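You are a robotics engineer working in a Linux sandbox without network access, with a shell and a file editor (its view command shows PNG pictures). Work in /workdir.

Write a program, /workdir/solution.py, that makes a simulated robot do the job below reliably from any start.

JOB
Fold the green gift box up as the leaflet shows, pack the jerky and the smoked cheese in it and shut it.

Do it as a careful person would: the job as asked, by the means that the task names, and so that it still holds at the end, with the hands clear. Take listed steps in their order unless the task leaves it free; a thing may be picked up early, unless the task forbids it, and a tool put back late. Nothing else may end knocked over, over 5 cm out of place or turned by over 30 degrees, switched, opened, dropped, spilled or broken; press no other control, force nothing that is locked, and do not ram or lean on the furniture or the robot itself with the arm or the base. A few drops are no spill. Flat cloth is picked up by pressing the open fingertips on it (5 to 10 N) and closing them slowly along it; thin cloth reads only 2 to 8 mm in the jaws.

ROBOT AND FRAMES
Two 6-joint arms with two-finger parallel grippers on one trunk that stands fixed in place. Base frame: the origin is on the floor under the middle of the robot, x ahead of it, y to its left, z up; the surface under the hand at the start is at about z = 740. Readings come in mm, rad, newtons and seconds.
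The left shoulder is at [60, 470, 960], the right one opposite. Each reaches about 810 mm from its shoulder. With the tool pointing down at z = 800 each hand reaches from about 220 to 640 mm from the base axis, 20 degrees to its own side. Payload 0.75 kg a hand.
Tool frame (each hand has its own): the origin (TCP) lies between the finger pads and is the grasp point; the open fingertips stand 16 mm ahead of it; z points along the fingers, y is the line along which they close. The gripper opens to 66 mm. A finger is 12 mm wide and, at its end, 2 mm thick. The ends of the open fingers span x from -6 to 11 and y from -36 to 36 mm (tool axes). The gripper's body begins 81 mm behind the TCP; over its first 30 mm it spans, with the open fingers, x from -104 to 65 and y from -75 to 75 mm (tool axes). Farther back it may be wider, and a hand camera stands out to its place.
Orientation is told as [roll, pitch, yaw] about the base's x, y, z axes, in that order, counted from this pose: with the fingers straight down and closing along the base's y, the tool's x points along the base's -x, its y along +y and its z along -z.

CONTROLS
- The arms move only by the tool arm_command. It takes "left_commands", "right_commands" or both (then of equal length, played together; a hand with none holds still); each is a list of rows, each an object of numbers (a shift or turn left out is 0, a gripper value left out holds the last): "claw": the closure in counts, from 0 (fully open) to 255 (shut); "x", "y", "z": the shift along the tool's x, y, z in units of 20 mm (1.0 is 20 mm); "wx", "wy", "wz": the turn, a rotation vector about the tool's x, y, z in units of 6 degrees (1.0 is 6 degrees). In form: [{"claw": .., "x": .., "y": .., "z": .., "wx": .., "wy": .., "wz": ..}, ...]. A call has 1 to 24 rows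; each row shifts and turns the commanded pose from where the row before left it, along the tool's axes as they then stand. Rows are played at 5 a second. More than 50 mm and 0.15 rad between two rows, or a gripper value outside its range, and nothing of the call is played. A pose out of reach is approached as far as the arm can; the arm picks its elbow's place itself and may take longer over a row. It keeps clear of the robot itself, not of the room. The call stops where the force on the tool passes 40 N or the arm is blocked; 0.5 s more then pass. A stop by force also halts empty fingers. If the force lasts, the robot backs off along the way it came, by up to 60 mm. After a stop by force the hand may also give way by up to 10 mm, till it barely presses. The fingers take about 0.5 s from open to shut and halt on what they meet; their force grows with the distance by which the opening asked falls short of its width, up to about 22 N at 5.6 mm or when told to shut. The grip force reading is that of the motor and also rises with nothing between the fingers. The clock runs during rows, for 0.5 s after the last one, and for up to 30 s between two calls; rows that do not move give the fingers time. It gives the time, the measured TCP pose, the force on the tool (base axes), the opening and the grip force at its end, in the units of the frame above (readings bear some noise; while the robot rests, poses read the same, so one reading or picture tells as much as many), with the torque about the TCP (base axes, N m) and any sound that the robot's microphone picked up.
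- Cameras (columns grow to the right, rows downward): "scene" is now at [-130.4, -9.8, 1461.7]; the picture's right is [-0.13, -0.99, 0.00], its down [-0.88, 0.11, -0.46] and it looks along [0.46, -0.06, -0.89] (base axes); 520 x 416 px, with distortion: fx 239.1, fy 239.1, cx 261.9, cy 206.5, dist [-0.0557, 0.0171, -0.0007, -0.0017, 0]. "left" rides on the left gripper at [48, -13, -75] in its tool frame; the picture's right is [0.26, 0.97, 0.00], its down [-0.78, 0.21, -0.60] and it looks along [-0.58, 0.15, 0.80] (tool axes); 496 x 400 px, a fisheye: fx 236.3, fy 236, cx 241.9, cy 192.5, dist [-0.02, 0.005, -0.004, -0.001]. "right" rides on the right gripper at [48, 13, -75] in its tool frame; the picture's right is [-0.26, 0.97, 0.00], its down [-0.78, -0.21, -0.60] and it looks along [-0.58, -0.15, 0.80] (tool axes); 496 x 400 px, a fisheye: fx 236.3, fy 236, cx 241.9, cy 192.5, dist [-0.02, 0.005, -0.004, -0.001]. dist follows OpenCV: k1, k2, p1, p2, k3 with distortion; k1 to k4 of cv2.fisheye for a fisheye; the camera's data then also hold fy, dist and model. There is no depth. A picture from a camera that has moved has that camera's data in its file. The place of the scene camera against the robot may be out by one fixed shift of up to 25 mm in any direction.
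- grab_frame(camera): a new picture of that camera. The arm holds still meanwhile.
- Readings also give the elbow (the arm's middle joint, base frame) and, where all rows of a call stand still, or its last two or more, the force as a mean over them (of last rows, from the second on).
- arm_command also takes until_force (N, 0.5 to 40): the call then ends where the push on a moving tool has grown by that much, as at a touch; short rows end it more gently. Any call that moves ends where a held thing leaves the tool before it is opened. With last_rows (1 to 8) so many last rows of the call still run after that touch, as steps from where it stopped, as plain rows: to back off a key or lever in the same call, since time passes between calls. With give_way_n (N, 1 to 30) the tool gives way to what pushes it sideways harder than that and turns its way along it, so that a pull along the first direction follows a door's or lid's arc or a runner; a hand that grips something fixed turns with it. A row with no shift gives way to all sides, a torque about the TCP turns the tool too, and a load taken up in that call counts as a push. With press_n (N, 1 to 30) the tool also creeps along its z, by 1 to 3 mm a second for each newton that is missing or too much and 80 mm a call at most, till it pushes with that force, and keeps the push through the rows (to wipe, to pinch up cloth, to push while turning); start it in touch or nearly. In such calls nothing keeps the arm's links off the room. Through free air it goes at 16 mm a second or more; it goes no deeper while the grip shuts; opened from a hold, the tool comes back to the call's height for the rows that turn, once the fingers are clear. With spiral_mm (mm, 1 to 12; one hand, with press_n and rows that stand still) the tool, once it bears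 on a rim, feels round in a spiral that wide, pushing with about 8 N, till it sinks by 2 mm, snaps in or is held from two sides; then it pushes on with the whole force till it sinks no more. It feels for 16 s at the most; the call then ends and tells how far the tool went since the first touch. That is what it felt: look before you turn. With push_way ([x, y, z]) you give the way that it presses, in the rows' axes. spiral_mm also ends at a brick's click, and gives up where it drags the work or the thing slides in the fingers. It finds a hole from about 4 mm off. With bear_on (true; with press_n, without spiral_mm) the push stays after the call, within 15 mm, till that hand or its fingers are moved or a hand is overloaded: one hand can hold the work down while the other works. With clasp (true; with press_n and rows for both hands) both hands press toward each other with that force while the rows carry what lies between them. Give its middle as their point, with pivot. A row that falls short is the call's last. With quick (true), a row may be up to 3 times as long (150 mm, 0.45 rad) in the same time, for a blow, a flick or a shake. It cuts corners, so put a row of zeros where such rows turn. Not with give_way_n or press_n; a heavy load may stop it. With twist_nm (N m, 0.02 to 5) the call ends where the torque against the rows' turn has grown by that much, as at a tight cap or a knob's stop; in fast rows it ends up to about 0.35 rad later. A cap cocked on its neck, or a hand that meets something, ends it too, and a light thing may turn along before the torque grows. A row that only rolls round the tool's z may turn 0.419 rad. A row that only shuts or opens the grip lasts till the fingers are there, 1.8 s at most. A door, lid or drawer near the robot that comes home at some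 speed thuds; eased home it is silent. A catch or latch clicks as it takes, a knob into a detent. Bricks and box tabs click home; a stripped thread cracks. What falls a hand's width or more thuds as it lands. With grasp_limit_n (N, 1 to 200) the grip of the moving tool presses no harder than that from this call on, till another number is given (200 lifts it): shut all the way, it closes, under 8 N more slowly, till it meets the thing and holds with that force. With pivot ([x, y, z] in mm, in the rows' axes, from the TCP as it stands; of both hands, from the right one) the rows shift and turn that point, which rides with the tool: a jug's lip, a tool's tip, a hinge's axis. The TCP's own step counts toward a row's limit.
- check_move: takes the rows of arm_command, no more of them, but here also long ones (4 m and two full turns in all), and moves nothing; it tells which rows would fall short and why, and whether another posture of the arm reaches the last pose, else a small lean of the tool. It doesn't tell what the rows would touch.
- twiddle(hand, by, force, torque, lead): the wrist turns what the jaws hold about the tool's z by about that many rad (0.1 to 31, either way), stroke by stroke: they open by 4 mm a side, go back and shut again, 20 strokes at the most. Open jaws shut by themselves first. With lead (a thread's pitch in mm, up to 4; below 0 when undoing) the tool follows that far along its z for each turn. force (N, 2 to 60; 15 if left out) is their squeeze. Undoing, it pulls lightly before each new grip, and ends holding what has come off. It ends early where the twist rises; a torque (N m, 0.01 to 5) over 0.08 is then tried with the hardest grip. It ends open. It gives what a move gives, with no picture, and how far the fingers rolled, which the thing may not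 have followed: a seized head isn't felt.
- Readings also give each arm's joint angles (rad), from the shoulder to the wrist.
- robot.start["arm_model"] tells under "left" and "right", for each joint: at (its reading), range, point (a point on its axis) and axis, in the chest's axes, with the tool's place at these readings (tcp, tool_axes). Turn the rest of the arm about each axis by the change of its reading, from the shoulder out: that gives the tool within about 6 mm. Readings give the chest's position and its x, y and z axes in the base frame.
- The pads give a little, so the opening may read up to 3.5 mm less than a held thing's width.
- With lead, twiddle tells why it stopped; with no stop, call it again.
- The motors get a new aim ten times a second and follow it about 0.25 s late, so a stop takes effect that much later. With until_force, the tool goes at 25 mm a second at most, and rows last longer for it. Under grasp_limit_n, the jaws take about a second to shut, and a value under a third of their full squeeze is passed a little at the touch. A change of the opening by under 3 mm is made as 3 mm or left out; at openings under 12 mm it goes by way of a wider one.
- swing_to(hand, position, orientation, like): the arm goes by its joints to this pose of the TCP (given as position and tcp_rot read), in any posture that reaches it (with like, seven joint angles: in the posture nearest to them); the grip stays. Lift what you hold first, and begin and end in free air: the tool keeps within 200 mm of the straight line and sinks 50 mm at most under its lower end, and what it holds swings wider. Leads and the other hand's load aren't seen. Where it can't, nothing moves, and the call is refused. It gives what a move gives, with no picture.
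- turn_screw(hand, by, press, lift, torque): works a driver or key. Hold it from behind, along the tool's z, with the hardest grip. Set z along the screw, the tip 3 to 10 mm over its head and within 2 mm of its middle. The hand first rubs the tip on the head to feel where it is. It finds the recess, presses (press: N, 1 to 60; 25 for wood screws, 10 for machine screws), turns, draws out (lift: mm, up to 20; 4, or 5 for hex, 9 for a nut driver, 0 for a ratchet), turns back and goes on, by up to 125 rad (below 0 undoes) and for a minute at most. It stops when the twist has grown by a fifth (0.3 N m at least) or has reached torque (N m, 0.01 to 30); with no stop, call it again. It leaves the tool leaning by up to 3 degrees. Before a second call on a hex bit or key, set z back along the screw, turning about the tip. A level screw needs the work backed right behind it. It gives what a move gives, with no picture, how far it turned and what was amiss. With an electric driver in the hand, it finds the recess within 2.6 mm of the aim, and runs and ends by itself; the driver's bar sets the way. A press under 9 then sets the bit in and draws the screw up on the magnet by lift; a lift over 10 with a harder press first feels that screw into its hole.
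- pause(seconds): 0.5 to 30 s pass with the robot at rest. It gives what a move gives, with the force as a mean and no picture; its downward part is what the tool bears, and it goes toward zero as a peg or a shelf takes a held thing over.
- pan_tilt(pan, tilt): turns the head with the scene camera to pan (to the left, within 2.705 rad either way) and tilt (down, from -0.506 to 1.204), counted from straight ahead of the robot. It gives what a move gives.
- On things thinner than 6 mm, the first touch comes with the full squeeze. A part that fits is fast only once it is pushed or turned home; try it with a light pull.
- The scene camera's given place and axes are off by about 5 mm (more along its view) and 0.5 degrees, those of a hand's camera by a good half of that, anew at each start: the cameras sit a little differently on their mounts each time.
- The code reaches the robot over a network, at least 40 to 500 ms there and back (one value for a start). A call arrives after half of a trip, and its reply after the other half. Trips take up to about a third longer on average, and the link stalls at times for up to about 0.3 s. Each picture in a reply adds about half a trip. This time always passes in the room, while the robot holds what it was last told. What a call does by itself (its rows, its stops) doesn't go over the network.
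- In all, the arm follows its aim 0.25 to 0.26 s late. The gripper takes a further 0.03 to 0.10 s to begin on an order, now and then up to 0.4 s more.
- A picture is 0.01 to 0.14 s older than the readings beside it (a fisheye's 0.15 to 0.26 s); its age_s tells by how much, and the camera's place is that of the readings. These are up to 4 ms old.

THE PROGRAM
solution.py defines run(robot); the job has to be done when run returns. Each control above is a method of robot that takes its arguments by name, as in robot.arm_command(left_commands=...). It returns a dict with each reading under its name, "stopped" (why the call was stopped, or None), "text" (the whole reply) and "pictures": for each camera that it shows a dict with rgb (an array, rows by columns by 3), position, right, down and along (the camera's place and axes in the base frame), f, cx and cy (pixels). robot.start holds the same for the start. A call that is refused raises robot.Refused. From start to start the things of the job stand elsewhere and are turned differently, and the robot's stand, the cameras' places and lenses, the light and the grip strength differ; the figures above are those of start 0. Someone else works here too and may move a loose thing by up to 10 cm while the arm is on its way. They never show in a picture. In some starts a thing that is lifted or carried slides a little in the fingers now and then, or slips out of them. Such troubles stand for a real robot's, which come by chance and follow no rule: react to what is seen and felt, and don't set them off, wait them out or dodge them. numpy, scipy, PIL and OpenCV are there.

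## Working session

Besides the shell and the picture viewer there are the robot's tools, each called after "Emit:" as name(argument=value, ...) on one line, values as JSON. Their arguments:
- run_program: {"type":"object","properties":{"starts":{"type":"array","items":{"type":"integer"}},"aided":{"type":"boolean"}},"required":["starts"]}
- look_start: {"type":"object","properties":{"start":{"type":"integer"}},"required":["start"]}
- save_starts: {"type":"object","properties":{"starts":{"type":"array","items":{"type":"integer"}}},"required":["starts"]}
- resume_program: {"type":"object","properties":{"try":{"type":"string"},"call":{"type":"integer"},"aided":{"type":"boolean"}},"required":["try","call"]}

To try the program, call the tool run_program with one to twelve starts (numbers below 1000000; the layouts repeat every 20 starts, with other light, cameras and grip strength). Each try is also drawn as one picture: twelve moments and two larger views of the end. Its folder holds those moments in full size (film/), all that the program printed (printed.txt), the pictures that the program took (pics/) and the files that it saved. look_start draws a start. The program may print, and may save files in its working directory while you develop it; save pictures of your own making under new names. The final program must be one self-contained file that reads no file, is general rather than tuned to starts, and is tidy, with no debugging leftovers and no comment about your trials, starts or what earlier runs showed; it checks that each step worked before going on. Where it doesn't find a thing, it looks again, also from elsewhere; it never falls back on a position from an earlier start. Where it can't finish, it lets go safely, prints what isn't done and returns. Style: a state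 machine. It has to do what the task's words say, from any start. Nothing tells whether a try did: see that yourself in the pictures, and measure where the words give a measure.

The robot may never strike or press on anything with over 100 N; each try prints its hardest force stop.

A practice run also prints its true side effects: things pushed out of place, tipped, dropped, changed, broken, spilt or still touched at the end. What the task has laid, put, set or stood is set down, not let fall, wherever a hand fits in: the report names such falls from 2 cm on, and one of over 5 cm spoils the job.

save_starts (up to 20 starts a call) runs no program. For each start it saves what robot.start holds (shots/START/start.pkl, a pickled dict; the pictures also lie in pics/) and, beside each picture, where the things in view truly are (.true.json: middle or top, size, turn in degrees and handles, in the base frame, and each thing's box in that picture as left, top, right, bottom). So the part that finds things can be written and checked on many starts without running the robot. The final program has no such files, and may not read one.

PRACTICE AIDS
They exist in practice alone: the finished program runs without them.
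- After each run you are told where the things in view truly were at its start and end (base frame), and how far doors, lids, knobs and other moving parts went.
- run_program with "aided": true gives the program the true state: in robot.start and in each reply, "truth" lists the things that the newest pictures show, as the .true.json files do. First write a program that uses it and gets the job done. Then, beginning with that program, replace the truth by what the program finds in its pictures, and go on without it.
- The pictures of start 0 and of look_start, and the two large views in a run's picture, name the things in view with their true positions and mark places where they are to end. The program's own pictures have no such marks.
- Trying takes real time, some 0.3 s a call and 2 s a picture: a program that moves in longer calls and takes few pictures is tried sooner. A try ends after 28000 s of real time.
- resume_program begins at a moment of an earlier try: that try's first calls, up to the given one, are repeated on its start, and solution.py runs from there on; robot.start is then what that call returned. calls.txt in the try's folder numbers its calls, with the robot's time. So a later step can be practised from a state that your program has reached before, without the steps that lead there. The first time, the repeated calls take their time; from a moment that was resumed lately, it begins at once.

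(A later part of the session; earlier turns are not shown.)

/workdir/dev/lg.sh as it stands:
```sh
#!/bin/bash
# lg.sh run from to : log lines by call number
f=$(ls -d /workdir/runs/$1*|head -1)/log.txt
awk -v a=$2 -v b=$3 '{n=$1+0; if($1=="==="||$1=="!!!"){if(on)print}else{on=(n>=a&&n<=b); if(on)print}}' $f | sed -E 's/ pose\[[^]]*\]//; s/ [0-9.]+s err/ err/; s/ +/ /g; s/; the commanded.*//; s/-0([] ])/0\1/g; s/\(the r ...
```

Emit:
run_program(starts=[23,28,24,39,22,26,37,33], aided=true)

```text
start 23: the program ran to its end; ended at 1186 s after 639 calls; force stops 0; side effects: none; picture: runs/054_start23/film.png
truly, at the start (base frame, mm): green gift box middle [334.0, 18.0, 741.0], turned -8.0 degrees; jerky middle [313.0, -262.0, 750.0], turned -88.0 degrees; green gift box inside top [334.0, 19.0, 743.0], turned -8.0 degrees; smoked cheese middle [438.0, -240.0, 751.0], turned 173.0 degrees; green gift box back wall middle [349.0, 125.0, 741.0], turned to -0.0 degrees (shut 90.0, open 0.0); green gift box right side middle [446.0, 3.0, 741.0], turned to -0.0 degrees (shut 90.0, open 0.0); gift box leaflet middle [588.0, 55.0, 873.0], turned -91.0 degrees; green gift box inner wall middle [312.0, -148.0, 741.0], turned to -0.0 degrees (shut 90.0, open 0.0); green gift box right back ear middle [461.0, 109.0, 741.0], turned to 0.0 degrees (shut 90.0, open 0.0); green gift box left side middle [222.0, 33.0, 741.0], turned to -0.0 degrees (shut 90.0, open 0.0); green gift box left back ear middle [237.0, 139.0, 741.0], turned to 0.0 degrees (shut 90.0, open 0.0); green gift box wall top middle [316.0, -119.0, 741.0], turned to -0.0 degrees (shut 90.0, open 0.0); green gift box front wall middle [320.0, -90.0, 741.0], turned to -0.0 degrees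 (shut 90.0, open 0.0); green gift box lid middle [362.0, 227.0, 741.0], turned to 0.0 degrees (shut 90.0, open 0.0); green gift box right front ear middle [432.0, -104.0, 741.0], turned to -0.0 degrees (shut 90.0, open 0.0); green gift box right lid wing middle [464.0, 217.0, 741.0], turned to 0.0 degrees (shut 90.0, open 0.0)
truly, at the end (base frame, mm): green gift box middle [326.0, -10.0, 741.0], turned -1.0 degrees; smoked cheese middle [355.0, 4.0, 754.0], turned -91.0 degrees; breaker points middle [333.0, -513.0, 748.0], turned -90.0 degrees; green gift box wall top middle [324.0, -89.0, 795.0], turned to 88.6 degrees (shut 90.0, open 0.0); green gift box front wall middle [324.0, -92.0, 768.0], turned to 89.5 degrees (shut 90.0, open 0.0); condenser middle [408.0, -513.0, 748.0], turned -90.0 degrees; green gift box inner wall middle [324.0, -85.0, 769.0], turned to 90.6 degrees (shut 90.0, open 0.0); green gift box lid flap middle [325.0, -80.0, 773.0], turned to 87.4 degrees (shut 90.0, open 0.0); green gift box lid middle [326.0, -3.0, 795.0], turned to 92.3 degrees (shut 90.0, open 0.0); breaker plate middle [359.0, -610.0, 749.0], turned -90.0 degrees; green gift box left lid wing middle [243.0, -5.0, 774.0], turned to 88.0 degrees (shut 90.0, open 0.0); green gift box left side middle [239.0, -8.0, 768.0], turned to 89.4 degrees (shut 90.0, open 0.0); green gift box right lid wing middle [408.0, -8.0, 774.0], turned to 88.9 degrees (shut 90.0, open 0.0); green gift box right side middle [413.0, -12.0, 768.0], turned to 89.4 degrees (shut 90.0, open 0.0); green gift box back wall middle [328.0, 73.0, 768.0], turned to 87.6 degrees (shut 90.0, open 0.0); green gift box left back ear middle [270.0, 69.0, 768.0], turned to 89.5 degrees (shut 90.0, open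 0.0)
truly, parts that move: green gift box back wall turns from 90 (shut) to 0 (open) degrees: -0 at the start, -1.8 to 90.5 on the way, 87.6 at the end; green gift box right side turns from 90 (shut) to 0 (open) degrees: -0 at the start, -0 to 158 on the way, 89.4 at the end; green gift box inner wall turns from 90 (shut) to 0 (open) degrees: -0 at the start, -1.3 to 123.1 on the way, 90.6 at the end; green gift box right back ear turns from 90 (shut) to 0 (open) degrees: 0 at the start, -68.6 to 159.7 on the way, 89.5 at the end; green gift box left side turns from 90 (shut) to 0 (open) degrees: -0 at the start, -0 to 157 on the way, 89.4 at the end; green gift box left back ear turns from 90 (shut) to 0 (open) degrees: 0 at the start, -65.3 to 158.3 on the way, 89.5 at the end; green gift box wall top turns from 90 (shut) to 0 (open) degrees: -0 at the start, -0.3 to 89.9 on the way, 88.6 at the end; green gift box front wall turns from 90 (shut) to 0 (open) degrees: -0 at the start, -6.1 to 90.6 on the way, 89.5 at the end
@ 523 pack: the move was stopped: stopped in row 3 (right hand): the held thing left the tool; the commanded pose is now the measured one
@ 544 pack: the move was stopped: stopped in row 5 (right hand): the held thing left the tool; the commanded pose is now the measured one
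@ 565 pack: the move was stopped: stopped in row 2 (right hand): the held thing left the tool; the commanded pose is now the measured one
The box is folded, packed and shut.

start 28: the program ran to its end; ended at 1209 s after 621 calls; force stops 0; side effects: none; picture: runs/054_start28/film.png
truly, at the start (base frame, mm): green gift box middle [442.0, -16.0, 741.0], turned 12.0 degrees; jerky middle [332.0, -260.0, 750.0], turned 179.0 degrees; green gift box inside top [442.0, -14.0, 743.0], turned 12.0 degrees; smoked cheese middle [609.0, -287.0, 751.0], turned -98.0 degrees; green gift box left back ear middle [309.0, 65.0, 741.0], turned to 0.0 degrees (shut 90.0, open 0.0); green gift box back wall middle [419.0, 90.0, 741.0], turned to -0.0 degrees (shut 90.0, open 0.0); green gift box left side middle [332.0, -40.0, 741.0], turned to -0.0 degrees (shut 90.0, open 0.0); green gift box left lid wing middle [296.0, 172.0, 741.0], turned to 0.0 degrees (shut 90.0, open 0.0); green gift box lid middle [397.0, 191.0, 741.0], turned to 0.0 degrees (shut 90.0, open 0.0); green gift box right back ear middle [530.0, 113.0, 741.0], turned to 0.0 degrees (shut 90.0, open 0.0); green gift box right lid wing middle [496.0, 216.0, 741.0], turned to 0.0 degrees (shut 90.0, open 0.0); green gift box left front ear middle [355.0, -145.0, 741.0], turned to -0.0 degrees (shut 90.0, open 0.0); green gift box right side middle [553.0, 8.0, 741.0], turned to -0.0 degrees (shut 90.0, open 0.0); green gift box lid flap middle [376.0, 287.0, 741.0], turned to 0.0 degrees (shut 90.0, open 0.0); green gift box front wall middle [465.0, -122.0, 741.0], turned to -0.0 degrees (shut 90.0, open 0.0); green gift box inner wall middle [478.0, -179.0, 741.0], turned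 to -0.0 degrees (shut 90.0, open 0.0)
truly, at the end (base frame, mm): green gift box middle [367.0, -4.0, 741.0], turned 2.0 degrees; jerky middle [337.0, 1.0, 753.0], turned -87.0 degrees; green gift box inside top [367.0, -2.0, 743.0], turned 2.0 degrees; smoked cheese middle [398.0, 8.0, 754.0], turned -88.0 degrees; green gift box wall top middle [370.0, -82.0, 795.0], turned to 84.5 degrees (shut 90.0, open 0.0); green gift box front wall middle [371.0, -85.0, 768.0], turned to 89.5 degrees (shut 90.0, open 0.0); breaker points middle [433.0, -513.0, 748.0], turned -90.0 degrees; green gift box inner wall middle [370.0, -78.0, 769.0], turned to 94.7 degrees (shut 90.0, open 0.0); condenser middle [508.0, -513.0, 748.0], turned -90.0 degrees; green gift box lid middle [363.0, 95.0, 856.0], turned to 53.5 degrees (shut 90.0, open 0.0); green gift box lid flap middle [364.0, 72.0, 952.0], turned to 2.9 degrees (shut 90.0, open 0.0); green gift box left lid wing middle [280.0, 72.0, 855.0], turned to 83.5 degrees (shut 90.0, open 0.0); green gift box left side middle [281.0, -7.0, 768.0], turned to 89.3 degrees (shut 90.0, open 0.0); breaker plate middle [459.0, -610.0, 749.0], turned -90.0 degrees; green gift box back wall middle [363.0, 95.0, 762.0], turned to 49.4 degrees (shut 90.0, open 0.0); green gift box right lid wing middle [447.0, 78.0, 855.0], turned to 88.5 degrees (shut 90.0, open 0.0)
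truly, parts that move: green gift box left back ear turns from 90 (shut) to 0 (open) degrees: 0 at the start, -55.1 to 160.2 on the way, 88.6 at the end; green gift box back wall turns from 90 (shut) to 0 (open) degrees: -0 at the start, -1.8 to 90.5 on the way, 49.4 at the end; green gift box left side turns from 90 (shut) to 0 (open) degrees: -0 at the start, -0 to 153.9 on the way, 89.3 at the end; green gift box left lid wing turns from 90 (shut) to 0 (open) degrees: 0 at the start, 0 to 143.4 on the way, 83.5 at the end; green gift box lid turns from 90 (shut) to 0 (open) degrees: 0 at the start, -30.8 to 92.2 on the way, 53.5 at the end; green gift box right back ear turns from 90 (shut) to 0 (open) degrees: 0 at the start, -72.2 to 157.9 on the way, 89 at the end; green gift box right lid wing turns from 90 (shut) to 0 (open) degrees: 0 at the start, -0.4 to 152.8 on the way, 88.5 at the end; green gift box left front ear turns from 90 (shut) to 0 (open) degrees: -0 at the start, -55.2 to 140.3 on the way, 89.6 at the end
@ 556 press_lid: the lid is not down
@ 573 press_lid: the lid is not down
@ 591 press_lid: the lid is not down
@ 608 press_lid: the lid is not down
Not done: press_lid

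start 24: the program ran to its end; ended at 1092 s after 558 calls; force stops 0; side effects: none; picture: runs/054_start24/film.png
truly, at the start (base frame, mm): green gift box middle [378.0, 199.0, 741.0], turned -2.0 degrees; jerky middle [394.0, -148.0, 750.0], turned -162.0 degrees; green gift box inside top [378.0, 201.0, 743.0], turned -2.0 degrees; smoked cheese middle [546.0, -33.0, 751.0], turned -76.0 degrees; green gift box right back ear middle [495.0, 302.0, 741.0], turned to 0.0 degrees (shut 90.0, open 0.0); green gift box back wall middle [382.0, 307.0, 741.0], turned to -0.0 degrees (shut 90.0, open 0.0); green gift box right side middle [491.0, 194.0, 741.0], turned to -0.0 degrees (shut 90.0, open 0.0); gift box leaflet middle [671.0, 269.0, 873.0], turned -90.0 degrees; green gift box right lid wing middle [489.0, 409.0, 741.0], turned to 0.0 degrees (shut 90.0, open 0.0); green gift box lid middle [386.0, 410.0, 741.0], turned to 0.0 degrees (shut 90.0, open 0.0); green gift box inner wall middle [371.0, 32.0, 741.0], turned to -0.0 degrees (shut 90.0, open 0.0); green gift box wall top middle [372.0, 61.0, 741.0], turned to -0.0 degrees (shut 90.0, open 0.0); green gift box left back ear middle [269.0, 311.0, 741.0], turned to 0.0 degrees (shut 90.0, open 0.0); green gift box left side middle [265.0, 204.0, 741.0], turned to -0.0 degrees (shut 90.0, open 0.0); green gift box front wall middle [373.0, 91.0, 741.0], turned to -0.0 degrees (shut 90.0, open 0.0); green gift box right front ear middle [486.0, 87.0, 741.0], turned to -0.0 degrees (shut 90.0, open 0.0)
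truly, at the end (base frame, mm): green gift box middle [361.0, -7.0, 741.0], turned -1.0 degrees; smoked cheese middle [390.0, 1.0, 754.0], turned -91.0 degrees; breaker points middle [383.0, -363.0, 748.0], turned -90.0 degrees; condenser middle [458.0, -363.0, 748.0], turned -90.0 degrees; breaker plate middle [409.0, -460.0, 749.0], turned -90.0 degrees; green gift box wall top middle [359.0, -85.0, 795.0], turned to 87.4 degrees (shut 90.0, open 0.0); green gift box front wall middle [359.0, -88.0, 768.0], turned to 89.5 degrees (shut 90.0, open 0.0); green gift box lid flap middle [360.0, -77.0, 775.0], turned to 88.1 degrees (shut 90.0, open 0.0); green gift box inner wall middle [359.0, -81.0, 769.0], turned to 91.8 degrees (shut 90.0, open 0.0); green gift box lid middle [361.0, 1.0, 796.0], turned to 91.6 degrees (shut 90.0, open 0.0); green gift box left lid wing middle [279.0, -1.0, 775.0], turned to 88.0 degrees (shut 90.0, open 0.0); green gift box left side middle [274.0, -4.0, 768.0], turned to 89.4 degrees (shut 90.0, open 0.0); green gift box right lid wing middle [444.0, -5.0, 775.0], turned to 88.6 degrees (shut 90.0, open 0.0); green gift box right side middle [448.0, -9.0, 768.0], turned to 89.4 degrees (shut 90.0, open 0.0); green gift box left back ear middle [306.0, 73.0, 768.0], turned to 89.4 degrees (shut 90.0, open 0.0); green gift box back wall middle [363.0, 76.0, 768.0], turned to 87.5 degrees (shut 90.0, open 0.0)
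truly, parts that move: green gift box right back ear turns from 90 (shut) to 0 (open) degrees: 0 at the start, -69 to 160 on the way, 89.4 at the end; green gift box back wall turns from 90 (shut) to 0 (open) degrees: -0 at the start, -1.8 to 90.5 on the way, 87.5 at the end; green gift box right side turns from 90 (shut) to 0 (open) degrees: -0 at the start, -0 to 158.2 on the way, 89.4 at the end; green gift box right lid wing turns from 90 (shut) to 0 (open) degrees: 0 at the start, 0 to 152.6 on the way, 88.6 at the end; green gift box lid turns from 90 (shut) to 0 (open) degrees: 0 at the start, -9.2 to 92.5 on the way, 91.6 at the end; green gift box inner wall turns from 90 (shut) to 0 (open) degrees: -0 at the start, -0 to 130.8 on the way, 91.8 at the end; green gift box wall top turns from 90 (shut) to 0 (open) degrees: -0 at the start, -2.9 to 88.7 on the way, 87.4 at the end; green gift box left back ear turns from 90 (shut) to 0 (open) degrees: 0 at the start, -69.9 to 159.2 on the way, 89.4 at the end
The box is folded, packed and shut.

start 39: the program ran to its end; ended at 1201 s after 541 calls; force stops 0; side effects: none; picture: runs/054_start39/film.png
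truly, at the start (base frame, mm): green gift box middle [422.0, 92.0, 741.0], turned 7.0 degrees; jerky middle [462.0, -203.0, 750.0], turned -70.0 degrees; green gift box inside top [422.0, 94.0, 743.0], turned 7.0 degrees; smoked cheese middle [619.0, -72.0, 751.0], turned 5.0 degrees; green gift box inner wall middle [442.0, -74.0, 741.0], turned to -0.0 degrees (shut 90.0, open 0.0); green gift box wall top middle [439.0, -45.0, 741.0], turned to -0.0 degrees (shut 90.0, open 0.0); green gift box left front ear middle [323.0, -28.0, 741.0], turned to -0.0 degrees (shut 90.0, open 0.0); green gift box front wall middle [435.0, -15.0, 741.0], turned to -0.0 degrees (shut 90.0, open 0.0); green gift box left back ear middle [297.0, 185.0, 741.0], turned to 0.0 degrees (shut 90.0, open 0.0); green gift box left side middle [310.0, 78.0, 741.0], turned to -0.0 degrees (shut 90.0, open 0.0); green gift box back wall middle [409.0, 200.0, 741.0], turned to -0.0 degrees (shut 90.0, open 0.0); green gift box left lid wing middle [294.0, 293.0, 741.0], turned to 0.0 degrees (shut 90.0, open 0.0); green gift box lid middle [396.0, 302.0, 741.0], turned to 0.0 degrees (shut 90.0, open 0.0); green gift box right front ear middle [547.0, -1.0, 741.0], turned to -0.0 degrees (shut 90.0, open 0.0); breaker points middle [433.0, -463.0, 748.0], turned -90.0 degrees; green gift box right back ear middle [521.0, 212.0, 741.0], turned to 0.0 degrees (shut 90.0, open 0.0)
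truly, at the end (base frame, mm): green gift box middle [363.0, 0.0, 741.0], turned 0.0 degrees; jerky middle [461.0, -250.0, 750.0], turned -69.0 degrees; green gift box inside top [363.0, 1.0, 743.0], turned 0.0 degrees; smoked cheese middle [681.0, -14.0, 751.0], turned 4.0 degrees; green gift box lid flap middle [363.0, 256.0, 868.0], turned to 68.9 degrees (shut 90.0, open 0.0); green gift box left lid wing middle [280.0, 186.0, 827.0], turned to 87.1 degrees (shut 90.0, open 0.0); breaker points middle [433.0, -463.0, 748.0], turned -90.0 degrees; green gift box lid middle [363.0, 193.0, 807.0], turned to -0.7 degrees (shut 90.0, open 0.0); green gift box wall top middle [363.0, -79.0, 795.0], turned to 84.6 degrees (shut 90.0, open 0.0); green gift box front wall middle [363.0, -82.0, 768.0], turned to 89.5 degrees (shut 90.0, open 0.0); green gift box inner wall middle [363.0, -75.0, 769.0], turned to 94.6 degrees (shut 90.0, open 0.0); green gift box right lid wing middle [445.0, 186.0, 827.0], turned to 88.8 degrees (shut 90.0, open 0.0); condenser middle [508.0, -463.0, 748.0], turned -90.0 degrees; breaker plate middle [459.0, -560.0, 749.0], turned -90.0 degrees; green gift box left side middle [276.0, 0.0, 768.0], turned to 89.1 degrees (shut 90.0, open 0.0); green gift box back wall middle [363.0, 104.0, 755.0], turned to 31.0 degrees (shut 90.0, open 0.0)
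truly, parts that move: green gift box inner wall turns from 90 (shut) to 0 (open) degrees: -0 at the start, -1.3 to 127.4 on the way, 94.6 at the end; green gift box wall top turns from 90 (shut) to 0 (open) degrees: -0 at the start, -1.4 to 87.6 on the way, 84.6 at the end; green gift box left front ear turns from 90 (shut) to 0 (open) degrees: -0 at the start, -69 to 144.1 on the way, 89.6 at the end; green gift box front wall turns from 90 (shut) to 0 (open) degrees: -0 at the start, -4.5 to 90.5 on the way, 89.5 at the end; green gift box left back ear turns from 90 (shut) to 0 (open) degrees: 0 at the start, -69 to 159.1 on the way, 90 at the end; green gift box left side turns from 90 (shut) to 0 (open) degrees: -0 at the start, -0 to 158.1 on the way, 89.1 at the end; green gift box back wall turns from 90 (shut) to 0 (open) degrees: -0 at the start, -1.8 to 90.5 on the way, 31 at the end; green gift box left lid wing turns from 90 (shut) to 0 (open) degrees: 0 at the start, 0 to 149 on the way, 87.1 at the end
@ 456 pack: the smoked cheese is not between the fingers
@ 480 pack: the smoked cheese is out of reach
@ 504 pack: the smoked cheese is out of reach
@ 528 pack: the smoked cheese is out of reach
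Not done: pack smoked cheese, pack jerky, shut_lid, press_lid

start 22: the program ran to its end; ended at 1111 s after 559 calls; force stops 0; side effects: none; picture: runs/054_start22/film.png
truly, at the start (base frame, mm): green gift box middle [382.0, 94.0, 741.0], turned 20.0 degrees; jerky middle [320.0, -180.0, 750.0], turned 87.0 degrees; green gift box inside top [381.0, 96.0, 743.0], turned 20.0 degrees; smoked cheese middle [598.0, -156.0, 751.0], turned 160.0 degrees; green gift box back wall middle [345.0, 196.0, 741.0], turned to -0.0 degrees (shut 90.0, open 0.0); green gift box right back ear middle [452.0, 233.0, 741.0], turned to 0.0 degrees (shut 90.0, open 0.0); green gift box right side middle [488.0, 132.0, 741.0], turned to -0.0 degrees (shut 90.0, open 0.0); green gift box lid middle [311.0, 293.0, 741.0], turned to 0.0 degrees (shut 90.0, open 0.0); green gift box left back ear middle [239.0, 158.0, 741.0], turned to 0.0 degrees (shut 90.0, open 0.0); green gift box left front ear middle [311.0, -45.0, 741.0], turned to -0.0 degrees (shut 90.0, open 0.0); green gift box left side middle [275.0, 56.0, 741.0], turned to -0.0 degrees (shut 90.0, open 0.0); green gift box right lid wing middle [406.0, 331.0, 741.0], turned to 0.0 degrees (shut 90.0, open 0.0); green gift box inner wall middle [438.0, -64.0, 741.0], turned to -0.0 degrees (shut 90.0, open 0.0); green gift box wall top middle [428.0, -36.0, 741.0], turned to -0.0 degrees (shut 90.0, open 0.0); green gift box front wall middle [418.0, -8.0, 741.0], turned to -0.0 degrees (shut 90.0, open 0.0); green gift box left lid wing middle [213.0, 262.0, 741.0], turned to 0.0 degrees (shut 90.0, open 0.0)
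truly, at the end (base frame, mm): green gift box middle [355.0, -5.0, 741.0], turned -1.0 degrees; smoked cheese middle [381.0, 3.0, 754.0], turned -91.0 degrees; breaker points middle [383.0, -463.0, 748.0], turned -90.0 degrees; green gift box wall top middle [353.0, -83.0, 795.0], turned to 87.5 degrees (shut 90.0, open 0.0); condenser middle [458.0, -463.0, 748.0], turned -90.0 degrees; green gift box front wall middle [353.0, -87.0, 768.0], turned to 89.5 degrees (shut 90.0, open 0.0); green gift box lid flap middle [353.0, -75.0, 776.0], turned to 88.5 degrees (shut 90.0, open 0.0); green gift box inner wall middle [353.0, -80.0, 769.0], turned to 91.7 degrees (shut 90.0, open 0.0); breaker plate middle [409.0, -560.0, 749.0], turned -90.0 degrees; green gift box lid middle [355.0, 2.0, 796.0], turned to 91.0 degrees (shut 90.0, open 0.0); green gift box left lid wing middle [272.0, 0.0, 776.0], turned to 87.9 degrees (shut 90.0, open 0.0); green gift box left side middle [268.0, -3.0, 768.0], turned to 89.3 degrees (shut 90.0, open 0.0); green gift box right lid wing middle [437.0, -3.0, 776.0], turned to 87.9 degrees (shut 90.0, open 0.0); green gift box right side middle [441.0, -7.0, 768.0], turned to 89.3 degrees (shut 90.0, open 0.0); green gift box left back ear middle [299.0, 75.0, 768.0], turned to 89.4 degrees (shut 90.0, open 0.0); green gift box back wall middle [356.0, 78.0, 768.0], turned to 87.5 degrees (shut 90.0, open 0.0)
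truly, parts that move: green gift box back wall turns from 90 (shut) to 0 (open) degrees: -0 at the start, -1.8 to 90.5 on the way, 87.5 at the end; green gift box right back ear turns from 90 (shut) to 0 (open) degrees: 0 at the start, -68.4 to 158.6 on the way, 89.4 at the end; green gift box right side turns from 90 (shut) to 0 (open) degrees: -0 at the start, -0 to 158 on the way, 89.3 at the end; green gift box lid turns from 90 (shut) to 0 (open) degrees: 0 at the start, -5.5 to 91.7 on the way, 91 at the end; green gift box left back ear turns from 90 (shut) to 0 (open) degrees: 0 at the start, -68.3 to 159.8 on the way, 89.4 at the end; green gift box left front ear turns from 90 (shut) to 0 (open) degrees: -0 at the start, -68.3 to 145 on the way, 89.6 at the end; green gift box left side turns from 90 (shut) to 0 (open) degrees: -0 at the start, -0 to 157.9 on the way, 89.3 at the end; green gift box right lid wing turns from 90 (shut) to 0 (open) degrees: 0 at the start, 0 to 149.1 on the way, 87.9 at the end
The box is folded, packed and shut.

start 26: the program ran to its end; ended at 1113 s after 584 calls; force stops 0; side effects: none; picture: runs/054_start26/film.png
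truly, at the start (base frame, mm): green gift box middle [393.0, 84.0, 741.0], turned 1.0 degrees; jerky middle [466.0, -140.0, 750.0], turned 14.0 degrees; green gift box inside top [393.0, 85.0, 743.0], turned 1.0 degrees; smoked cheese middle [627.0, -161.0, 751.0], turned -142.0 degrees; green gift box inner wall middle [395.0, -84.0, 741.0], turned to -0.0 degrees (shut 90.0, open 0.0); green gift box left side middle [280.0, 82.0, 741.0], turned to -0.0 degrees (shut 90.0, open 0.0); green gift box wall top middle [395.0, -54.0, 741.0], turned to -0.0 degrees (shut 90.0, open 0.0); green gift box left back ear middle [279.0, 190.0, 741.0], turned to 0.0 degrees (shut 90.0, open 0.0); green gift box left front ear middle [282.0, -25.0, 741.0], turned to -0.0 degrees (shut 90.0, open 0.0); green gift box front wall middle [395.0, -25.0, 741.0], turned to -0.0 degrees (shut 90.0, open 0.0); green gift box back wall middle [392.0, 192.0, 741.0], turned to -0.0 degrees (shut 90.0, open 0.0); green gift box right front ear middle [508.0, -23.0, 741.0], turned to -0.0 degrees (shut 90.0, open 0.0); breaker points middle [483.0, -413.0, 748.0], turned -90.0 degrees; green gift box left lid wing middle [289.0, 297.0, 741.0], turned to 0.0 degrees (shut 90.0, open 0.0); green gift box right side middle [507.0, 85.0, 741.0], turned to -0.0 degrees (shut 90.0, open 0.0); green gift box lid middle [391.0, 295.0, 741.0], turned to 0.0 degrees (shut 90.0, open 0.0)
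truly, at the end (base frame, mm): green gift box middle [363.0, -5.0, 741.0], turned -1.0 degrees; smoked cheese middle [395.0, 1.0, 754.0], turned -90.0 degrees; breaker points middle [483.0, -413.0, 748.0], turned -90.0 degrees; green gift box wall top middle [362.0, -84.0, 795.0], turned to 88.7 degrees (shut 90.0, open 0.0); green gift box front wall middle [362.0, -87.0, 768.0], turned to 89.5 degrees (shut 90.0, open 0.0); green gift box inner wall middle [362.0, -80.0, 769.0], turned to 90.5 degrees (shut 90.0, open 0.0); green gift box lid flap middle [362.0, -76.0, 773.0], turned to 87.4 degrees (shut 90.0, open 0.0); condenser middle [558.0, -413.0, 748.0], turned -90.0 degrees; breaker plate middle [509.0, -510.0, 749.0], turned -90.0 degrees; green gift box lid middle [363.0, 2.0, 795.0], turned to 92.3 degrees (shut 90.0, open 0.0); green gift box left lid wing middle [280.0, -1.0, 774.0], turned to 88.0 degrees (shut 90.0, open 0.0); green gift box left side middle [276.0, -4.0, 768.0], turned to 89.3 degrees (shut 90.0, open 0.0); green gift box right lid wing middle [446.0, -3.0, 774.0], turned to 88.0 degrees (shut 90.0, open 0.0); green gift box right side middle [450.0, -6.0, 768.0], turned to 89.3 degrees (shut 90.0, open 0.0); green gift box left back ear middle [306.0, 74.0, 768.0], turned to 89.4 degrees (shut 90.0, open 0.0); green gift box back wall middle [364.0, 77.0, 768.0], turned to 87.6 degrees (shut 90.0, open 0.0)
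truly, parts that move: green gift box inner wall turns from 90 (shut) to 0 (open) degrees: -0 at the start, -1.3 to 123.2 on the way, 90.5 at the end; green gift box left side turns from 90 (shut) to 0 (open) degrees: -0 at the start, -0 to 158.8 on the way, 89.3 at the end; green gift box wall top turns from 90 (shut) to 0 (open) degrees: -0 at the start, -0 to 89.9 on the way, 88.7 at the end; green gift box left back ear turns from 90 (shut) to 0 (open) degrees: 0 at the start, -71.4 to 157.2 on the way, 89.4 at the end; green gift box left front ear turns from 90 (shut) to 0 (open) degrees: -0 at the start, -71.4 to 144.4 on the way, 89.6 at the end; green gift box front wall turns from 90 (shut) to 0 (open) degrees: -0 at the start, -7.7 to 90.5 on the way, 89.5 at the end; green gift box back wall turns from 90 (shut) to 0 (open) degrees: -0 at the start, -1.9 to 90.5 on the way, 87.6 at the end; green gift box right front ear turns from 90 (shut) to 0 (open) degrees: -0 at the start, -68.1 to 141.5 on the way, 89.6 at the end
@ 556 press_lid: the box is not to be seen
The box is folded, packed and shut.

start 37: the program ran to its end; ended at 1154 s after 593 calls; force stops 0; side effects: none; picture: runs/054_start37/film.png
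truly, at the start (base frame, mm): green gift box middle [436.0, 96.0, 741.0], turned 32.0 degrees; jerky middle [370.0, -135.0, 750.0], turned -71.0 degrees; green gift box inside top [435.0, 98.0, 743.0], turned 32.0 degrees; smoked cheese middle [512.0, -261.0, 751.0], turned 23.0 degrees; green gift box left back ear middle [283.0, 128.0, 741.0], turned to 0.0 degrees (shut 90.0, open 0.0); green gift box back wall middle [379.0, 188.0, 741.0], turned to -0.0 degrees (shut 90.0, open 0.0); green gift box left side middle [339.0, 37.0, 741.0], turned to -0.0 degrees (shut 90.0, open 0.0); green gift box left lid wing middle [236.0, 225.0, 741.0], turned to 0.0 degrees (shut 90.0, open 0.0); green gift box lid middle [324.0, 276.0, 741.0], turned to -0.0 degrees (shut 90.0, open 0.0); green gift box left front ear middle [396.0, -55.0, 741.0], turned to -0.0 degrees (shut 90.0, open 0.0); green gift box right back ear middle [475.0, 247.0, 741.0], turned to 0.0 degrees (shut 90.0, open 0.0); green gift box front wall middle [493.0, 4.0, 741.0], turned to -0.0 degrees (shut 90.0, open 0.0); green gift box right side middle [532.0, 156.0, 741.0], turned to -0.0 degrees (shut 90.0, open 0.0); green gift box right lid wing middle [410.0, 332.0, 741.0], turned to 0.0 degrees (shut 90.0, open 0.0); green gift box wall top middle [508.0, -21.0, 741.0], turned to -0.0 degrees (shut 90.0, open 0.0); green gift box lid flap middle [273.0, 359.0, 741.0], turned to 0.0 degrees (shut 90.0, open 0.0)
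truly, at the end (base frame, mm): green gift box middle [356.0, -3.0, 741.0], turned 1.0 degrees; smoked cheese middle [388.0, 8.0, 754.0], turned 92.0 degrees; green gift box wall top middle [357.0, -82.0, 795.0], turned to 86.2 degrees (shut 90.0, open 0.0); green gift box front wall middle [357.0, -85.0, 768.0], turned to 89.5 degrees (shut 90.0, open 0.0); breaker points middle [483.0, -463.0, 748.0], turned -90.0 degrees; green gift box inner wall middle [357.0, -78.0, 769.0], turned to 94.1 degrees (shut 90.0, open 0.0); green gift box lid flap middle [357.0, -74.0, 771.0], turned to 85.7 degrees (shut 90.0, open 0.0); condenser middle [558.0, -463.0, 748.0], turned -90.0 degrees; green gift box lid middle [356.0, 4.0, 794.0], turned to 92.8 degrees (shut 90.0, open 0.0); green gift box left side middle [269.0, -4.0, 768.0], turned to 89.4 degrees (shut 90.0, open 0.0); green gift box left lid wing middle [273.0, 0.0, 773.0], turned to 88.0 degrees (shut 90.0, open 0.0); breaker plate middle [509.0, -560.0, 749.0], turned -90.0 degrees; green gift box right lid wing middle [438.0, 2.0, 773.0], turned to 89.2 degrees (shut 90.0, open 0.0); green gift box right side middle [443.0, -2.0, 768.0], turned to 89.4 degrees (shut 90.0, open 0.0); green gift box left back ear middle [297.0, 75.0, 768.0], turned to 89.5 degrees (shut 90.0, open 0.0); green gift box back wall middle [355.0, 80.0, 768.0], turned to 87.6 degrees (shut 90.0, open 0.0)
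truly, parts that move: green gift box left back ear turns from 90 (shut) to 0 (open) degrees: 0 at the start, -51.8 to 159.3 on the way, 89.5 at the end; green gift box back wall turns from 90 (shut) to 0 (open) degrees: -0 at the start, -1.8 to 90.5 on the way, 87.6 at the end; green gift box left side turns from 90 (shut) to 0 (open) degrees: -0 at the start, -0 to 152.9 on the way, 89.4 at the end; green gift box left lid wing turns from 90 (shut) to 0 (open) degrees: 0 at the start, -0.2 to 149.2 on the way, 88 at the end; green gift box lid turns from 90 (shut) to 0 (open) degrees: -0 at the start, -6.9 to 93 on the way, 92.8 at the end; green gift box left front ear turns from 90 (shut) to 0 (open) degrees: -0 at the start, -51.9 to 141.5 on the way, 89.6 at the end; green gift box right back ear turns from 90 (shut) to 0 (open) degrees: 0 at the start, -70.2 to 157.8 on the way, 89.5 at the end; green gift box front wall turns from 90 (shut) to 0 (open) degrees: -0 at the start, -5.1 to 90.5 on the way, 89.5 at the end
The box is folded, packed and shut.

start 33: the program ran to its end; ended at 1194 s after 591 calls; force stops 0; side effects: none; picture: runs/054_start33/film.png
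truly, at the start (base frame, mm): green gift box middle [321.0, 39.0, 741.0], turned -22.0 degrees; jerky middle [266.0, -216.0, 750.0], turned -43.0 degrees; green gift box inside top [322.0, 41.0, 743.0], turned -22.0 degrees; smoked cheese middle [485.0, -276.0, 751.0], turned 18.0 degrees; green gift box right side middle [425.0, -4.0, 741.0], turned to -0.0 degrees (shut 90.0, open 0.0); green gift box back wall middle [362.0, 139.0, 741.0], turned to -0.0 degrees (shut 90.0, open 0.0); green gift box front wall middle [279.0, -61.0, 741.0], turned to -0.0 degrees (shut 90.0, open 0.0); green gift box right back ear middle [466.0, 96.0, 741.0], turned to 0.0 degrees (shut 90.0, open 0.0); green gift box right front ear middle [384.0, -103.0, 741.0], turned to -0.0 degrees (shut 90.0, open 0.0); green gift box left side middle [216.0, 83.0, 741.0], turned to -0.0 degrees (shut 90.0, open 0.0); green gift box wall top middle [268.0, -88.0, 741.0], turned to -0.0 degrees (shut 90.0, open 0.0); green gift box inner wall middle [257.0, -115.0, 741.0], turned to -0.0 degrees (shut 90.0, open 0.0); green gift box left back ear middle [258.0, 182.0, 741.0], turned to 0.0 degrees (shut 90.0, open 0.0); green gift box left front ear middle [175.0, -17.0, 741.0], turned to -0.0 degrees (shut 90.0, open 0.0); green gift box lid middle [402.0, 235.0, 741.0], turned to 0.0 degrees (shut 90.0, open 0.0); green gift box right lid wing middle [498.0, 199.0, 741.0], turned to 0.0 degrees (shut 90.0, open 0.0)
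truly, at the end (base frame, mm): green gift box middle [357.0, -1.0, 741.0], turned -1.0 degrees; smoked cheese middle [390.0, 10.0, 754.0], turned 90.0 degrees; green gift box wall top middle [357.0, -80.0, 795.0], turned to 88.0 degrees (shut 90.0, open 0.0); breaker points middle [383.0, -513.0, 748.0], turned -90.0 degrees; green gift box front wall middle [357.0, -83.0, 768.0], turned to 89.5 degrees (shut 90.0, open 0.0); green gift box lid flap middle [357.0, -71.0, 777.0], turned to 88.8 degrees (shut 90.0, open 0.0); green gift box inner wall middle [357.0, -76.0, 769.0], turned to 91.2 degrees (shut 90.0, open 0.0); condenser middle [458.0, -513.0, 748.0], turned -90.0 degrees; green gift box lid middle [357.0, 6.0, 797.0], turned to 90.6 degrees (shut 90.0, open 0.0); green gift box left lid wing middle [275.0, 3.0, 777.0], turned to 87.9 degrees (shut 90.0, open 0.0); green gift box left side middle [271.0, 0.0, 768.0], turned to 89.3 degrees (shut 90.0, open 0.0); breaker plate middle [409.0, -610.0, 749.0], turned -90.0 degrees; green gift box right lid wing middle [440.0, 1.0, 777.0], turned to 88.7 degrees (shut 90.0, open 0.0); green gift box right side middle [444.0, -2.0, 768.0], turned to 89.3 degrees (shut 90.0, open 0.0); green gift box left back ear middle [301.0, 78.0, 768.0], turned to 89.4 degrees (shut 90.0, open 0.0); green gift box back wall middle [358.0, 82.0, 768.0], turned to 87.5 degrees (shut 90.0, open 0.0)
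truly, parts that move: green gift box right side turns from 90 (shut) to 0 (open) degrees: -0 at the start, -0 to 156.1 on the way, 89.3 at the end; green gift box back wall turns from 90 (shut) to 0 (open) degrees: -0 at the start, -1.7 to 90.5 on the way, 87.5 at the end; green gift box front wall turns from 90 (shut) to 0 (open) degrees: -0 at the start, -5.2 to 90.6 on the way, 89.5 at the end; green gift box right back ear turns from 90 (shut) to 0 (open) degrees: 0 at the start, -62.1 to 157.6 on the way, 89.4 at the end; green gift box right front ear turns from 90 (shut) to 0 (open) degrees: -0 at the start, -62.1 to 146.9 on the way, 89.6 at the end; green gift box left side turns from 90 (shut) to 0 (open) degrees: -0 at the start, -0 to 158.3 on the way, 89.3 at the end; green gift box wall top turns from 90 (shut) to 0 (open) degrees: -0 at the start, -3.6 to 89.3 on the way, 88 at the end; green gift box inner wall turns from 90 (shut) to 0 (open) degrees: -0 at the start, -0 to 131.9 on the way, 91.2 at the end
@ 498 pack: the move was stopped: stopped in row 5 (right hand): the held thing left the tool; the commanded pose is now the measured one
The box is folded, packed and shut.
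```

```bash
cd /workdir; grep -n "===" runs/054_start28/log.txt | sed -n '14,24p'; n=$(grep -m1 "=== fold_wing" runs/054_start28/log.txt | awk '{print $5}'); dev/lg.sh 054_start28 $((n-8)) 470 160 | grep -e LOOK -e fold_ -e raise -e === -e Lid= -e Fl=
```

```text
315:=== latch_front () call 352 t=701
342:=== raise_back () call 379 t=750
364:=== fold_wing (-1,) call 404 t=798
381:=== fold_wing (1,) call 423 t=842
399:=== fold_flap () call 443 t=893
418:=== pack ('smoked cheese',) call 464 t=936
454:=== pack ('jerky',) call 500 t=1000
478:=== shut_lid () call 522 t=1040
498:=== press_lid () call 542 t=1086
520:=== press_lid () call 563 t=1120
538:=== press_lid () call 580 t=1146
396 raise_back:1435 l[1 285 82] e[1 0 -3] F[3 1 2] o66 box[-10 -9 20 0 14]
397 raise_back:1436 r[10 -81 13] e[0 -2 -3] F[-3 -5 18] o8 box[-7 -5 2 -1 0] Lid=7
398 raise_back:1437 l[0 19 200] e[0 1 -5] F[-8 10 -3] o66 box[-7 -5 2 -1 0] B=90 Lid=11
400 raise_back:1440 l[3 224 141] e[3 -1 -4] F[1 0 3] o66 box[-7 -4 1 -1 0] Lid=-0
401 raise_back:1441 l[1 272 190] e[1 -2 -4] F[-1 -1 -5] o66 box[-7 -4 1 -1 0] B=38
404 LOOK left True n200 s0.91 err[8. 3.9 0.7] B=38~1/38 Lid=-1~1/-0?
=== fold_wing (-1,) call 404 t=798
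407 LOOK left True n209 s0.92 err[8.2 3.8 0.7] B=38~1/38
409 fold_wing:1465 l[-115 289 159] e[1 -1 -3] F[6 0 -1] o39 box[-8 -4 1 -1 0]
410 fold_wing:1466 l[-115 211 97] e[2 0 -5] F[-4 3 2] o39 box[-7 -4 1 -1 0]
411 fold_wing:1468 l[-114 211 97] e[2 0 -5] F[-1 3 1] o2 box[-7 -4 1 -1 0] Lid=3
412 fold_wing:1469 l[-92 190 124] e[1 -1 -4] F[4 3 -1] o2 box[-7 -4 1 -1 0] Lw=72
413 fold_wing:1472 l[-93 194 123] e[-2 -1 -6] F[-2 1 -4] o14 box[-7 -4 1 -1 0] Lw=47
414 fold_wing:1473 l[-91 193 124] e[1 -1 -4] F[0 2 0] o2 box[-9 -3 2 0 0] Lid=0 Lw=71
415 fold_wing:1474 l[-60 208 106] e[-9 3 -8] F[-14 7 2] o5 box[-2 -5 2 -3 0] Lid=-29 Fl=-32 Lw=143
417 fold_wing:1476 l[-78 193 126] e[4 0 -4] F[9 -4 -1] o2 box[-4 -4 1 -1 0] Lid=-12 Fl=1 Lw=90
418 fold_wing:1477 l[-78 193 126] e[4 0 -4] F[2 0 0] o24 box[-4 -4 1 -1 0] Lw=83
419 fold_wing:1478 l[-80 248 203] e[1 -2 -4] F[-1 -1 -5] o24 box[-4 -4 1 -1 0] B=34
423 LOOK left True n222 s0.90 err[ 7.8 2.5 -0.5] B=26~1/34 Lid=-3~1/-14? Fl=-15~7/1 Lw=84~1/83
=== fold_wing (1,) call 423 t=842
426 LOOK left True n259 s0.91 err[ 6.7 1.8 -0.2] B=26~1/34 Lid=-3~1/-14? Fl=-16~6/1
428 fold_wing:1465 l[37 288 160] e[2 -2 -5] F[-7 0 0] o40 box[-7 -3 1 0 0]
429 fold_wing:1465 l[118 322 102] e[1 -1 -5] F[-1 -1 3] o40 box[-7 -3 1 0 0]
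430 fold_wing:1466 l[117 229 62] e[1 -2 -6] F[-3 0 3] o40 box[-8 -3 1 0 0]
431 fold_wing:1468 l[118 229 63] e[1 -2 -4] F[-6 0 5] o2 box[-8 -4 1 0 0]
432 fold_wing:1469 l[94 216 95] e[2 -2 -3] F[-7 0 5] o2 box[-7 -4 1 -1 0] Lid=-6 Rw=70
433 fold_wing:1472 l[95 221 94] e[4 -1 -4] F[1 0 -4] o14 box[-8 -4 1 0 0] Lid=-14 Rw=56
434 fold_wing:1473 l[94 220 95] e[2 -2 -3] F[2 0 0] o2 box[-7 -4 2 -1 0] Rw=71
435 fold_wing:1474 l[53 228 77] e[2 -1 -5] F[3 -4 4] o3 box[-9 -4 2 0 0] B=30 Fl=-37 Rw=153
437 fold_wing:1476 l[83 219 95] e[1 -2 -4] F[-10 2 2] o2 box[-7 -8 1 -1 0] Lid=-9 Fl=1 Rw=90
438 fold_wing:1477 l[83 219 95] e[1 -2 -4] F[-1 0 1] o24 box[-7 -8 1 -1 0] Lid=-14
439 fold_wing:1478 l[83 293 155] e[1 -2 -5] F[-1 -1 -5] o24 box[-7 -8 1 -1 0]
443 LOOK left True n224 s0.93 err[7.7 4.1 0.1] B=23~1/30 Lid=-4~1/-14? Fl=-11~4/1 Rw=90~2/89?
=== fold_flap () call 443 t=893
446 LOOK left True n253 s0.93 err[7.6 3.3 0.1] B=23~1/30 Lid=-4~1/-14? Fl=-10~3/1 RBe=93~3/90
448 fold_flap:1495 l[3 357 83] e[3 -1 -3] F[2 0 2] o50 box[-8 -4 1 0 0]
449 fold_flap:1496 l[2 286 71] e[2 -3 -4] F[2 1 2] o50 box[-8 -4 1 0 0]
450 fold_flap:1497 l[2 286 70] e[2 -3 -5] F[2 1 2] o2 box[-8 -4 2 0 0] Fl=-5
451 fold_flap:1499 l[1 271 61] e[1 -1 -5] F[-5 5 3] o2 box[-8 -5 1 0 0] Fl=116
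452 fold_flap:1499 l[2 269 60] e[2 -1 -5] F[-5 6 3] o2 box[-8 -5 1 0 0] Fl=124
454 fold_flap:1502 l[2 274 82] e[2 -2 -4] F[9 -6 -2] o2 box[-8 -5 2 0 0] Fl=71
455 fold_flap:1504 l[2 274 82] e[2 -2 -4] F[0 0 0] o24 box[-8 -5 1 0 0]
456 fold_flap:1505 l[2 277 131] e[2 -2 -5] F[-1 -1 -5] o24 box[-8 -5 1 0 0]
459 LOOK left True n324 s0.94 err[8.3 2.3 0.1] B=22~1/29 Lid=-5~1/-14? Fl=71~1/71 RBe=93~3/90
=== pack ('smoked cheese',) call 464 t=936
467 LOOK right True n216 s0.92 err[7.8 3.5 0.7] B=23~1/30 Lid=-5~1/-14 RBe=94~3/90
```

```bash
cd /workdir; dev/lg.sh 054_start28 520 556 170;  dev/lg.sh 054_start39 445 457 170
```

```text
520 look:949 r[1 -117 127] e[1 -2 -3] F[8 10 -3] o66 box[-5 -2 1 0 0]
522 LOOK right True n210 s0.90 err[7.7 3.1 0.3] B=24~1/30 Lid=-6~1/-14 RBe=95~3/90
522 PACK right smoked cheese 0.80 [400.7 12.1 93. ] err[8.7 8.1] 2
522 PACK right jerky 0.82 [338.7 6.1 90. ] err[7.7 8.1] -1
=== shut_lid () call 522 t=1040
523 look:949 l[-57 249 224] e[3 -1 -6] F[-5 6 -3] o66 box[-8 -3 1 0 0]
525 LOOK left True n307 s0.94 err[ 8.9 2. -0.4] B=23~1/30 Lid=-6~1/-14 RBe=96~3/90
526 clamp_front:1401 r[9 -80 77] e[-1 -2 -3] F[-1 -3 3] o36 box[-9 -2 1 0 0]
527 clamp_front:1402 r[9 -78 16] e[-1 0 -2] F[1 1 3] o36 box[-9 -2 1 0 0]
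528 clamp_front:1403 r[9 -78 16] e[-1 0 -2] F[-1 -2 4] o8 box[-9 -3 1 0 0] I=94
529 clamp_front:1405 r[9 -78 16] e[-1 0 0] F[-1 -2 20] o8 box[-9 -3 1 0 0]
530 shut_lid:1701 l[2 335 116] e[2 -1 -5] F[1 0 3] o66 box[-9 -3 1 0 0]
531 shut_lid:1702 l[1 228 47] e[1 -1 -5] F[-4 1 4] o66 box[-9 -3 1 0 0] B=45
532 shut_lid:1703 l[-1 100 91] e[-1 -1 -5] F[-5 7 3] o66 box[-9 -3 1 0 0] B=90 Lid=6
533 shut_lid:1705 r[2 -69 50] e[-8 6 -2] F[0 0 3] o25 box[-10 4 1 0 0] T=85 Lid=12
534 shut_lid:1707 l[-4 73 79] e[-4 -5 -4] F[-5 7 4] o66 box[-10 4 1 0 0] Lid=43
535 shut_lid:1708 l[-4 66 71] e[-4 -6 -4] F[-5 6 4] o66 box[-10 4 1 0 0] Lid=55 Lw=87
536 shut_lid:1709 r[0 -124 71] e[0 1 -4] F[6 3 -6] o0 box[-10 3 1 0 0]
537 shut_lid:1710 l[-4 59 52] e[-4 -2 -6] F[-6 6 6] o66 box[-10 2 1 0 0] Lid=75
538 shut_lid:1711 r[0 -79 95] e[0 1 -1] F[-5 -4 5] o0 box[-10 2 1 0 0]
539 shut_lid:1712 l[-1 61 50] e[-1 -1 -7] F[-6 13 6] o66 r[2 -64 85] e[2 -4 -1] F[-5 -17 7] o0 box[-5 3 1 1 0] B=86 Lid=81
540 shut_lid:1714 l[-1 60 43] e[-1 2 -7] F[-5 15 10] o66 r[2 -69 68] e[2 -1 4] F[-1 -14 11] o0 box[-5 3 1 2 0] Lid=88 Fl=45
541 shut_lid:1716 l[-1 60 43] e[-1 1 -7] F[-6 7 5] o66 r[-1 -105 63] e[-1 2 -3] F[5 4 -7] o0 box[-5 3 1 1 0]
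542 shut_lid:1717 l[1 58 42] e[1 0 -3] F[-6 9 12] o66 box[-4 1 1 2 0] B=90
=== press_lid () call 542 t=1086
543 press_lid:1728 r[-1 -99 117] e[-1 1 -3] F[1 -1 -6] o0 box[-4 1 1 2 0]
544 press_lid:1729 r[-1 -60 68] e[-1 0 -2] F[0 0 6] o0 box[-3 1 1 2 0] Fl=39
545 press_lid:1730 l[2 57 41] e[2 -1 -3] F[-2 3 4] o66 box[-3 0 1 1 0]
546 press_lid:1730 l[0 56 100] e[0 -1 -5] F[1 2 -5] o66 box[-3 -1 1 1 0]
547 rest:941 l[368 53 105] e[-1 -1 -5] F[0 1 -6] o66 box[367 -4 1 2 0]
548 rest:942 l[293 419 217] e[3 -1 -3] F[5 -3 1] o66 box[367 -4 1 2 0]
549 press_lid:1734 r[0 -60 64] e[0 0 0] F[-1 0 9] o0 box[-3 -1 1 1 0] Fl=18
550 press_lid:1734 r[0 -59 62] e[0 1 3] F[0 0 13] o0 box[-3 -1 1 1 0] Fl=6
551 press_lid:1734 r[0 -58 57] e[0 2 3] F[-1 0 12] o0 box[-3 -1 1 1 0] Lid=92 Fl=-39
552 press_lid:1739 r[0 -58 57] e[0 2 3] F[-4 -2 11] o0 box[-3 -1 1 1 0]
553 press_lid:1739 r[-1 -61 101] e[-1 -1 -3] F[0 1 -5] o0 box[-3 -1 1 1 0] B=86 Lid=78 Fl=-6
554 look:949 r[-1 -200 128] e[-1 0 -2] F[7 6 -3] o66 box[-3 -1 1 1 0] B=49 Lid=54 Fl=3 Lw=84
556 LOOK right True n180 s0.76 err[6.7 3.5 1.2] B=89~1/49 Lid=-6~2/54 Fl=90~2/3 Lw=87~1/84
!!! TROUBLE the lid is not down
446 LOOK right True n216 s0.87 err[5.2 1.3 0.6] B=30~1/31 Fl=66~1/69 RBe=94~3/90
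446 PACK right smoked cheese 0.00 [350.2 -62.7 75. ] err[-268.8 9.3] 70
446 PACK right jerky 0.00 [300.2 -62.7 165. ] err[-160.8 187.3] 54
447 rest:942 r[311 -320 199] e[1 0 -1] F[6 3 0] o66 box[363 0 1 0 0]
448 PACK scene smoked cheese 0.47 [634. -72. 6.] err[15. 0.] 1
449 rest:942 r[309 -321 198] e[-1 -1 -2] F[4 3 -1] o66 box[363 0 1 0 0]
451 close_look:1564 r[520 -151 72] e[0 0 -3] F[-14 -10 0] o66 box[363 0 1 0 0]
453 PACK right smoked cheese 0.66 [624. -72. 6.] err[5. 0.] 1
454 pick:1581 r[621 -72 64] e[-3 0 -3] F[-12 -8 3] o66 box[363 0 1 0 0]
455 pick:1582 r[623 -71 7] e[-1 1 0] F[-12 -9 7] o66 box[363 0 1 0 0]
456 pick:1583 r[629 -76 8] e[5 -4 1] F[0 -1 2] o0 box[363 0 1 0 0]
!!! TROUBLE the smoked cheese is not between the fingers
457 draw_back:929 r[628 -78 46] e[4 -6 -1] F[12 9 -6] o0 box[363 0 1 0 0]
```

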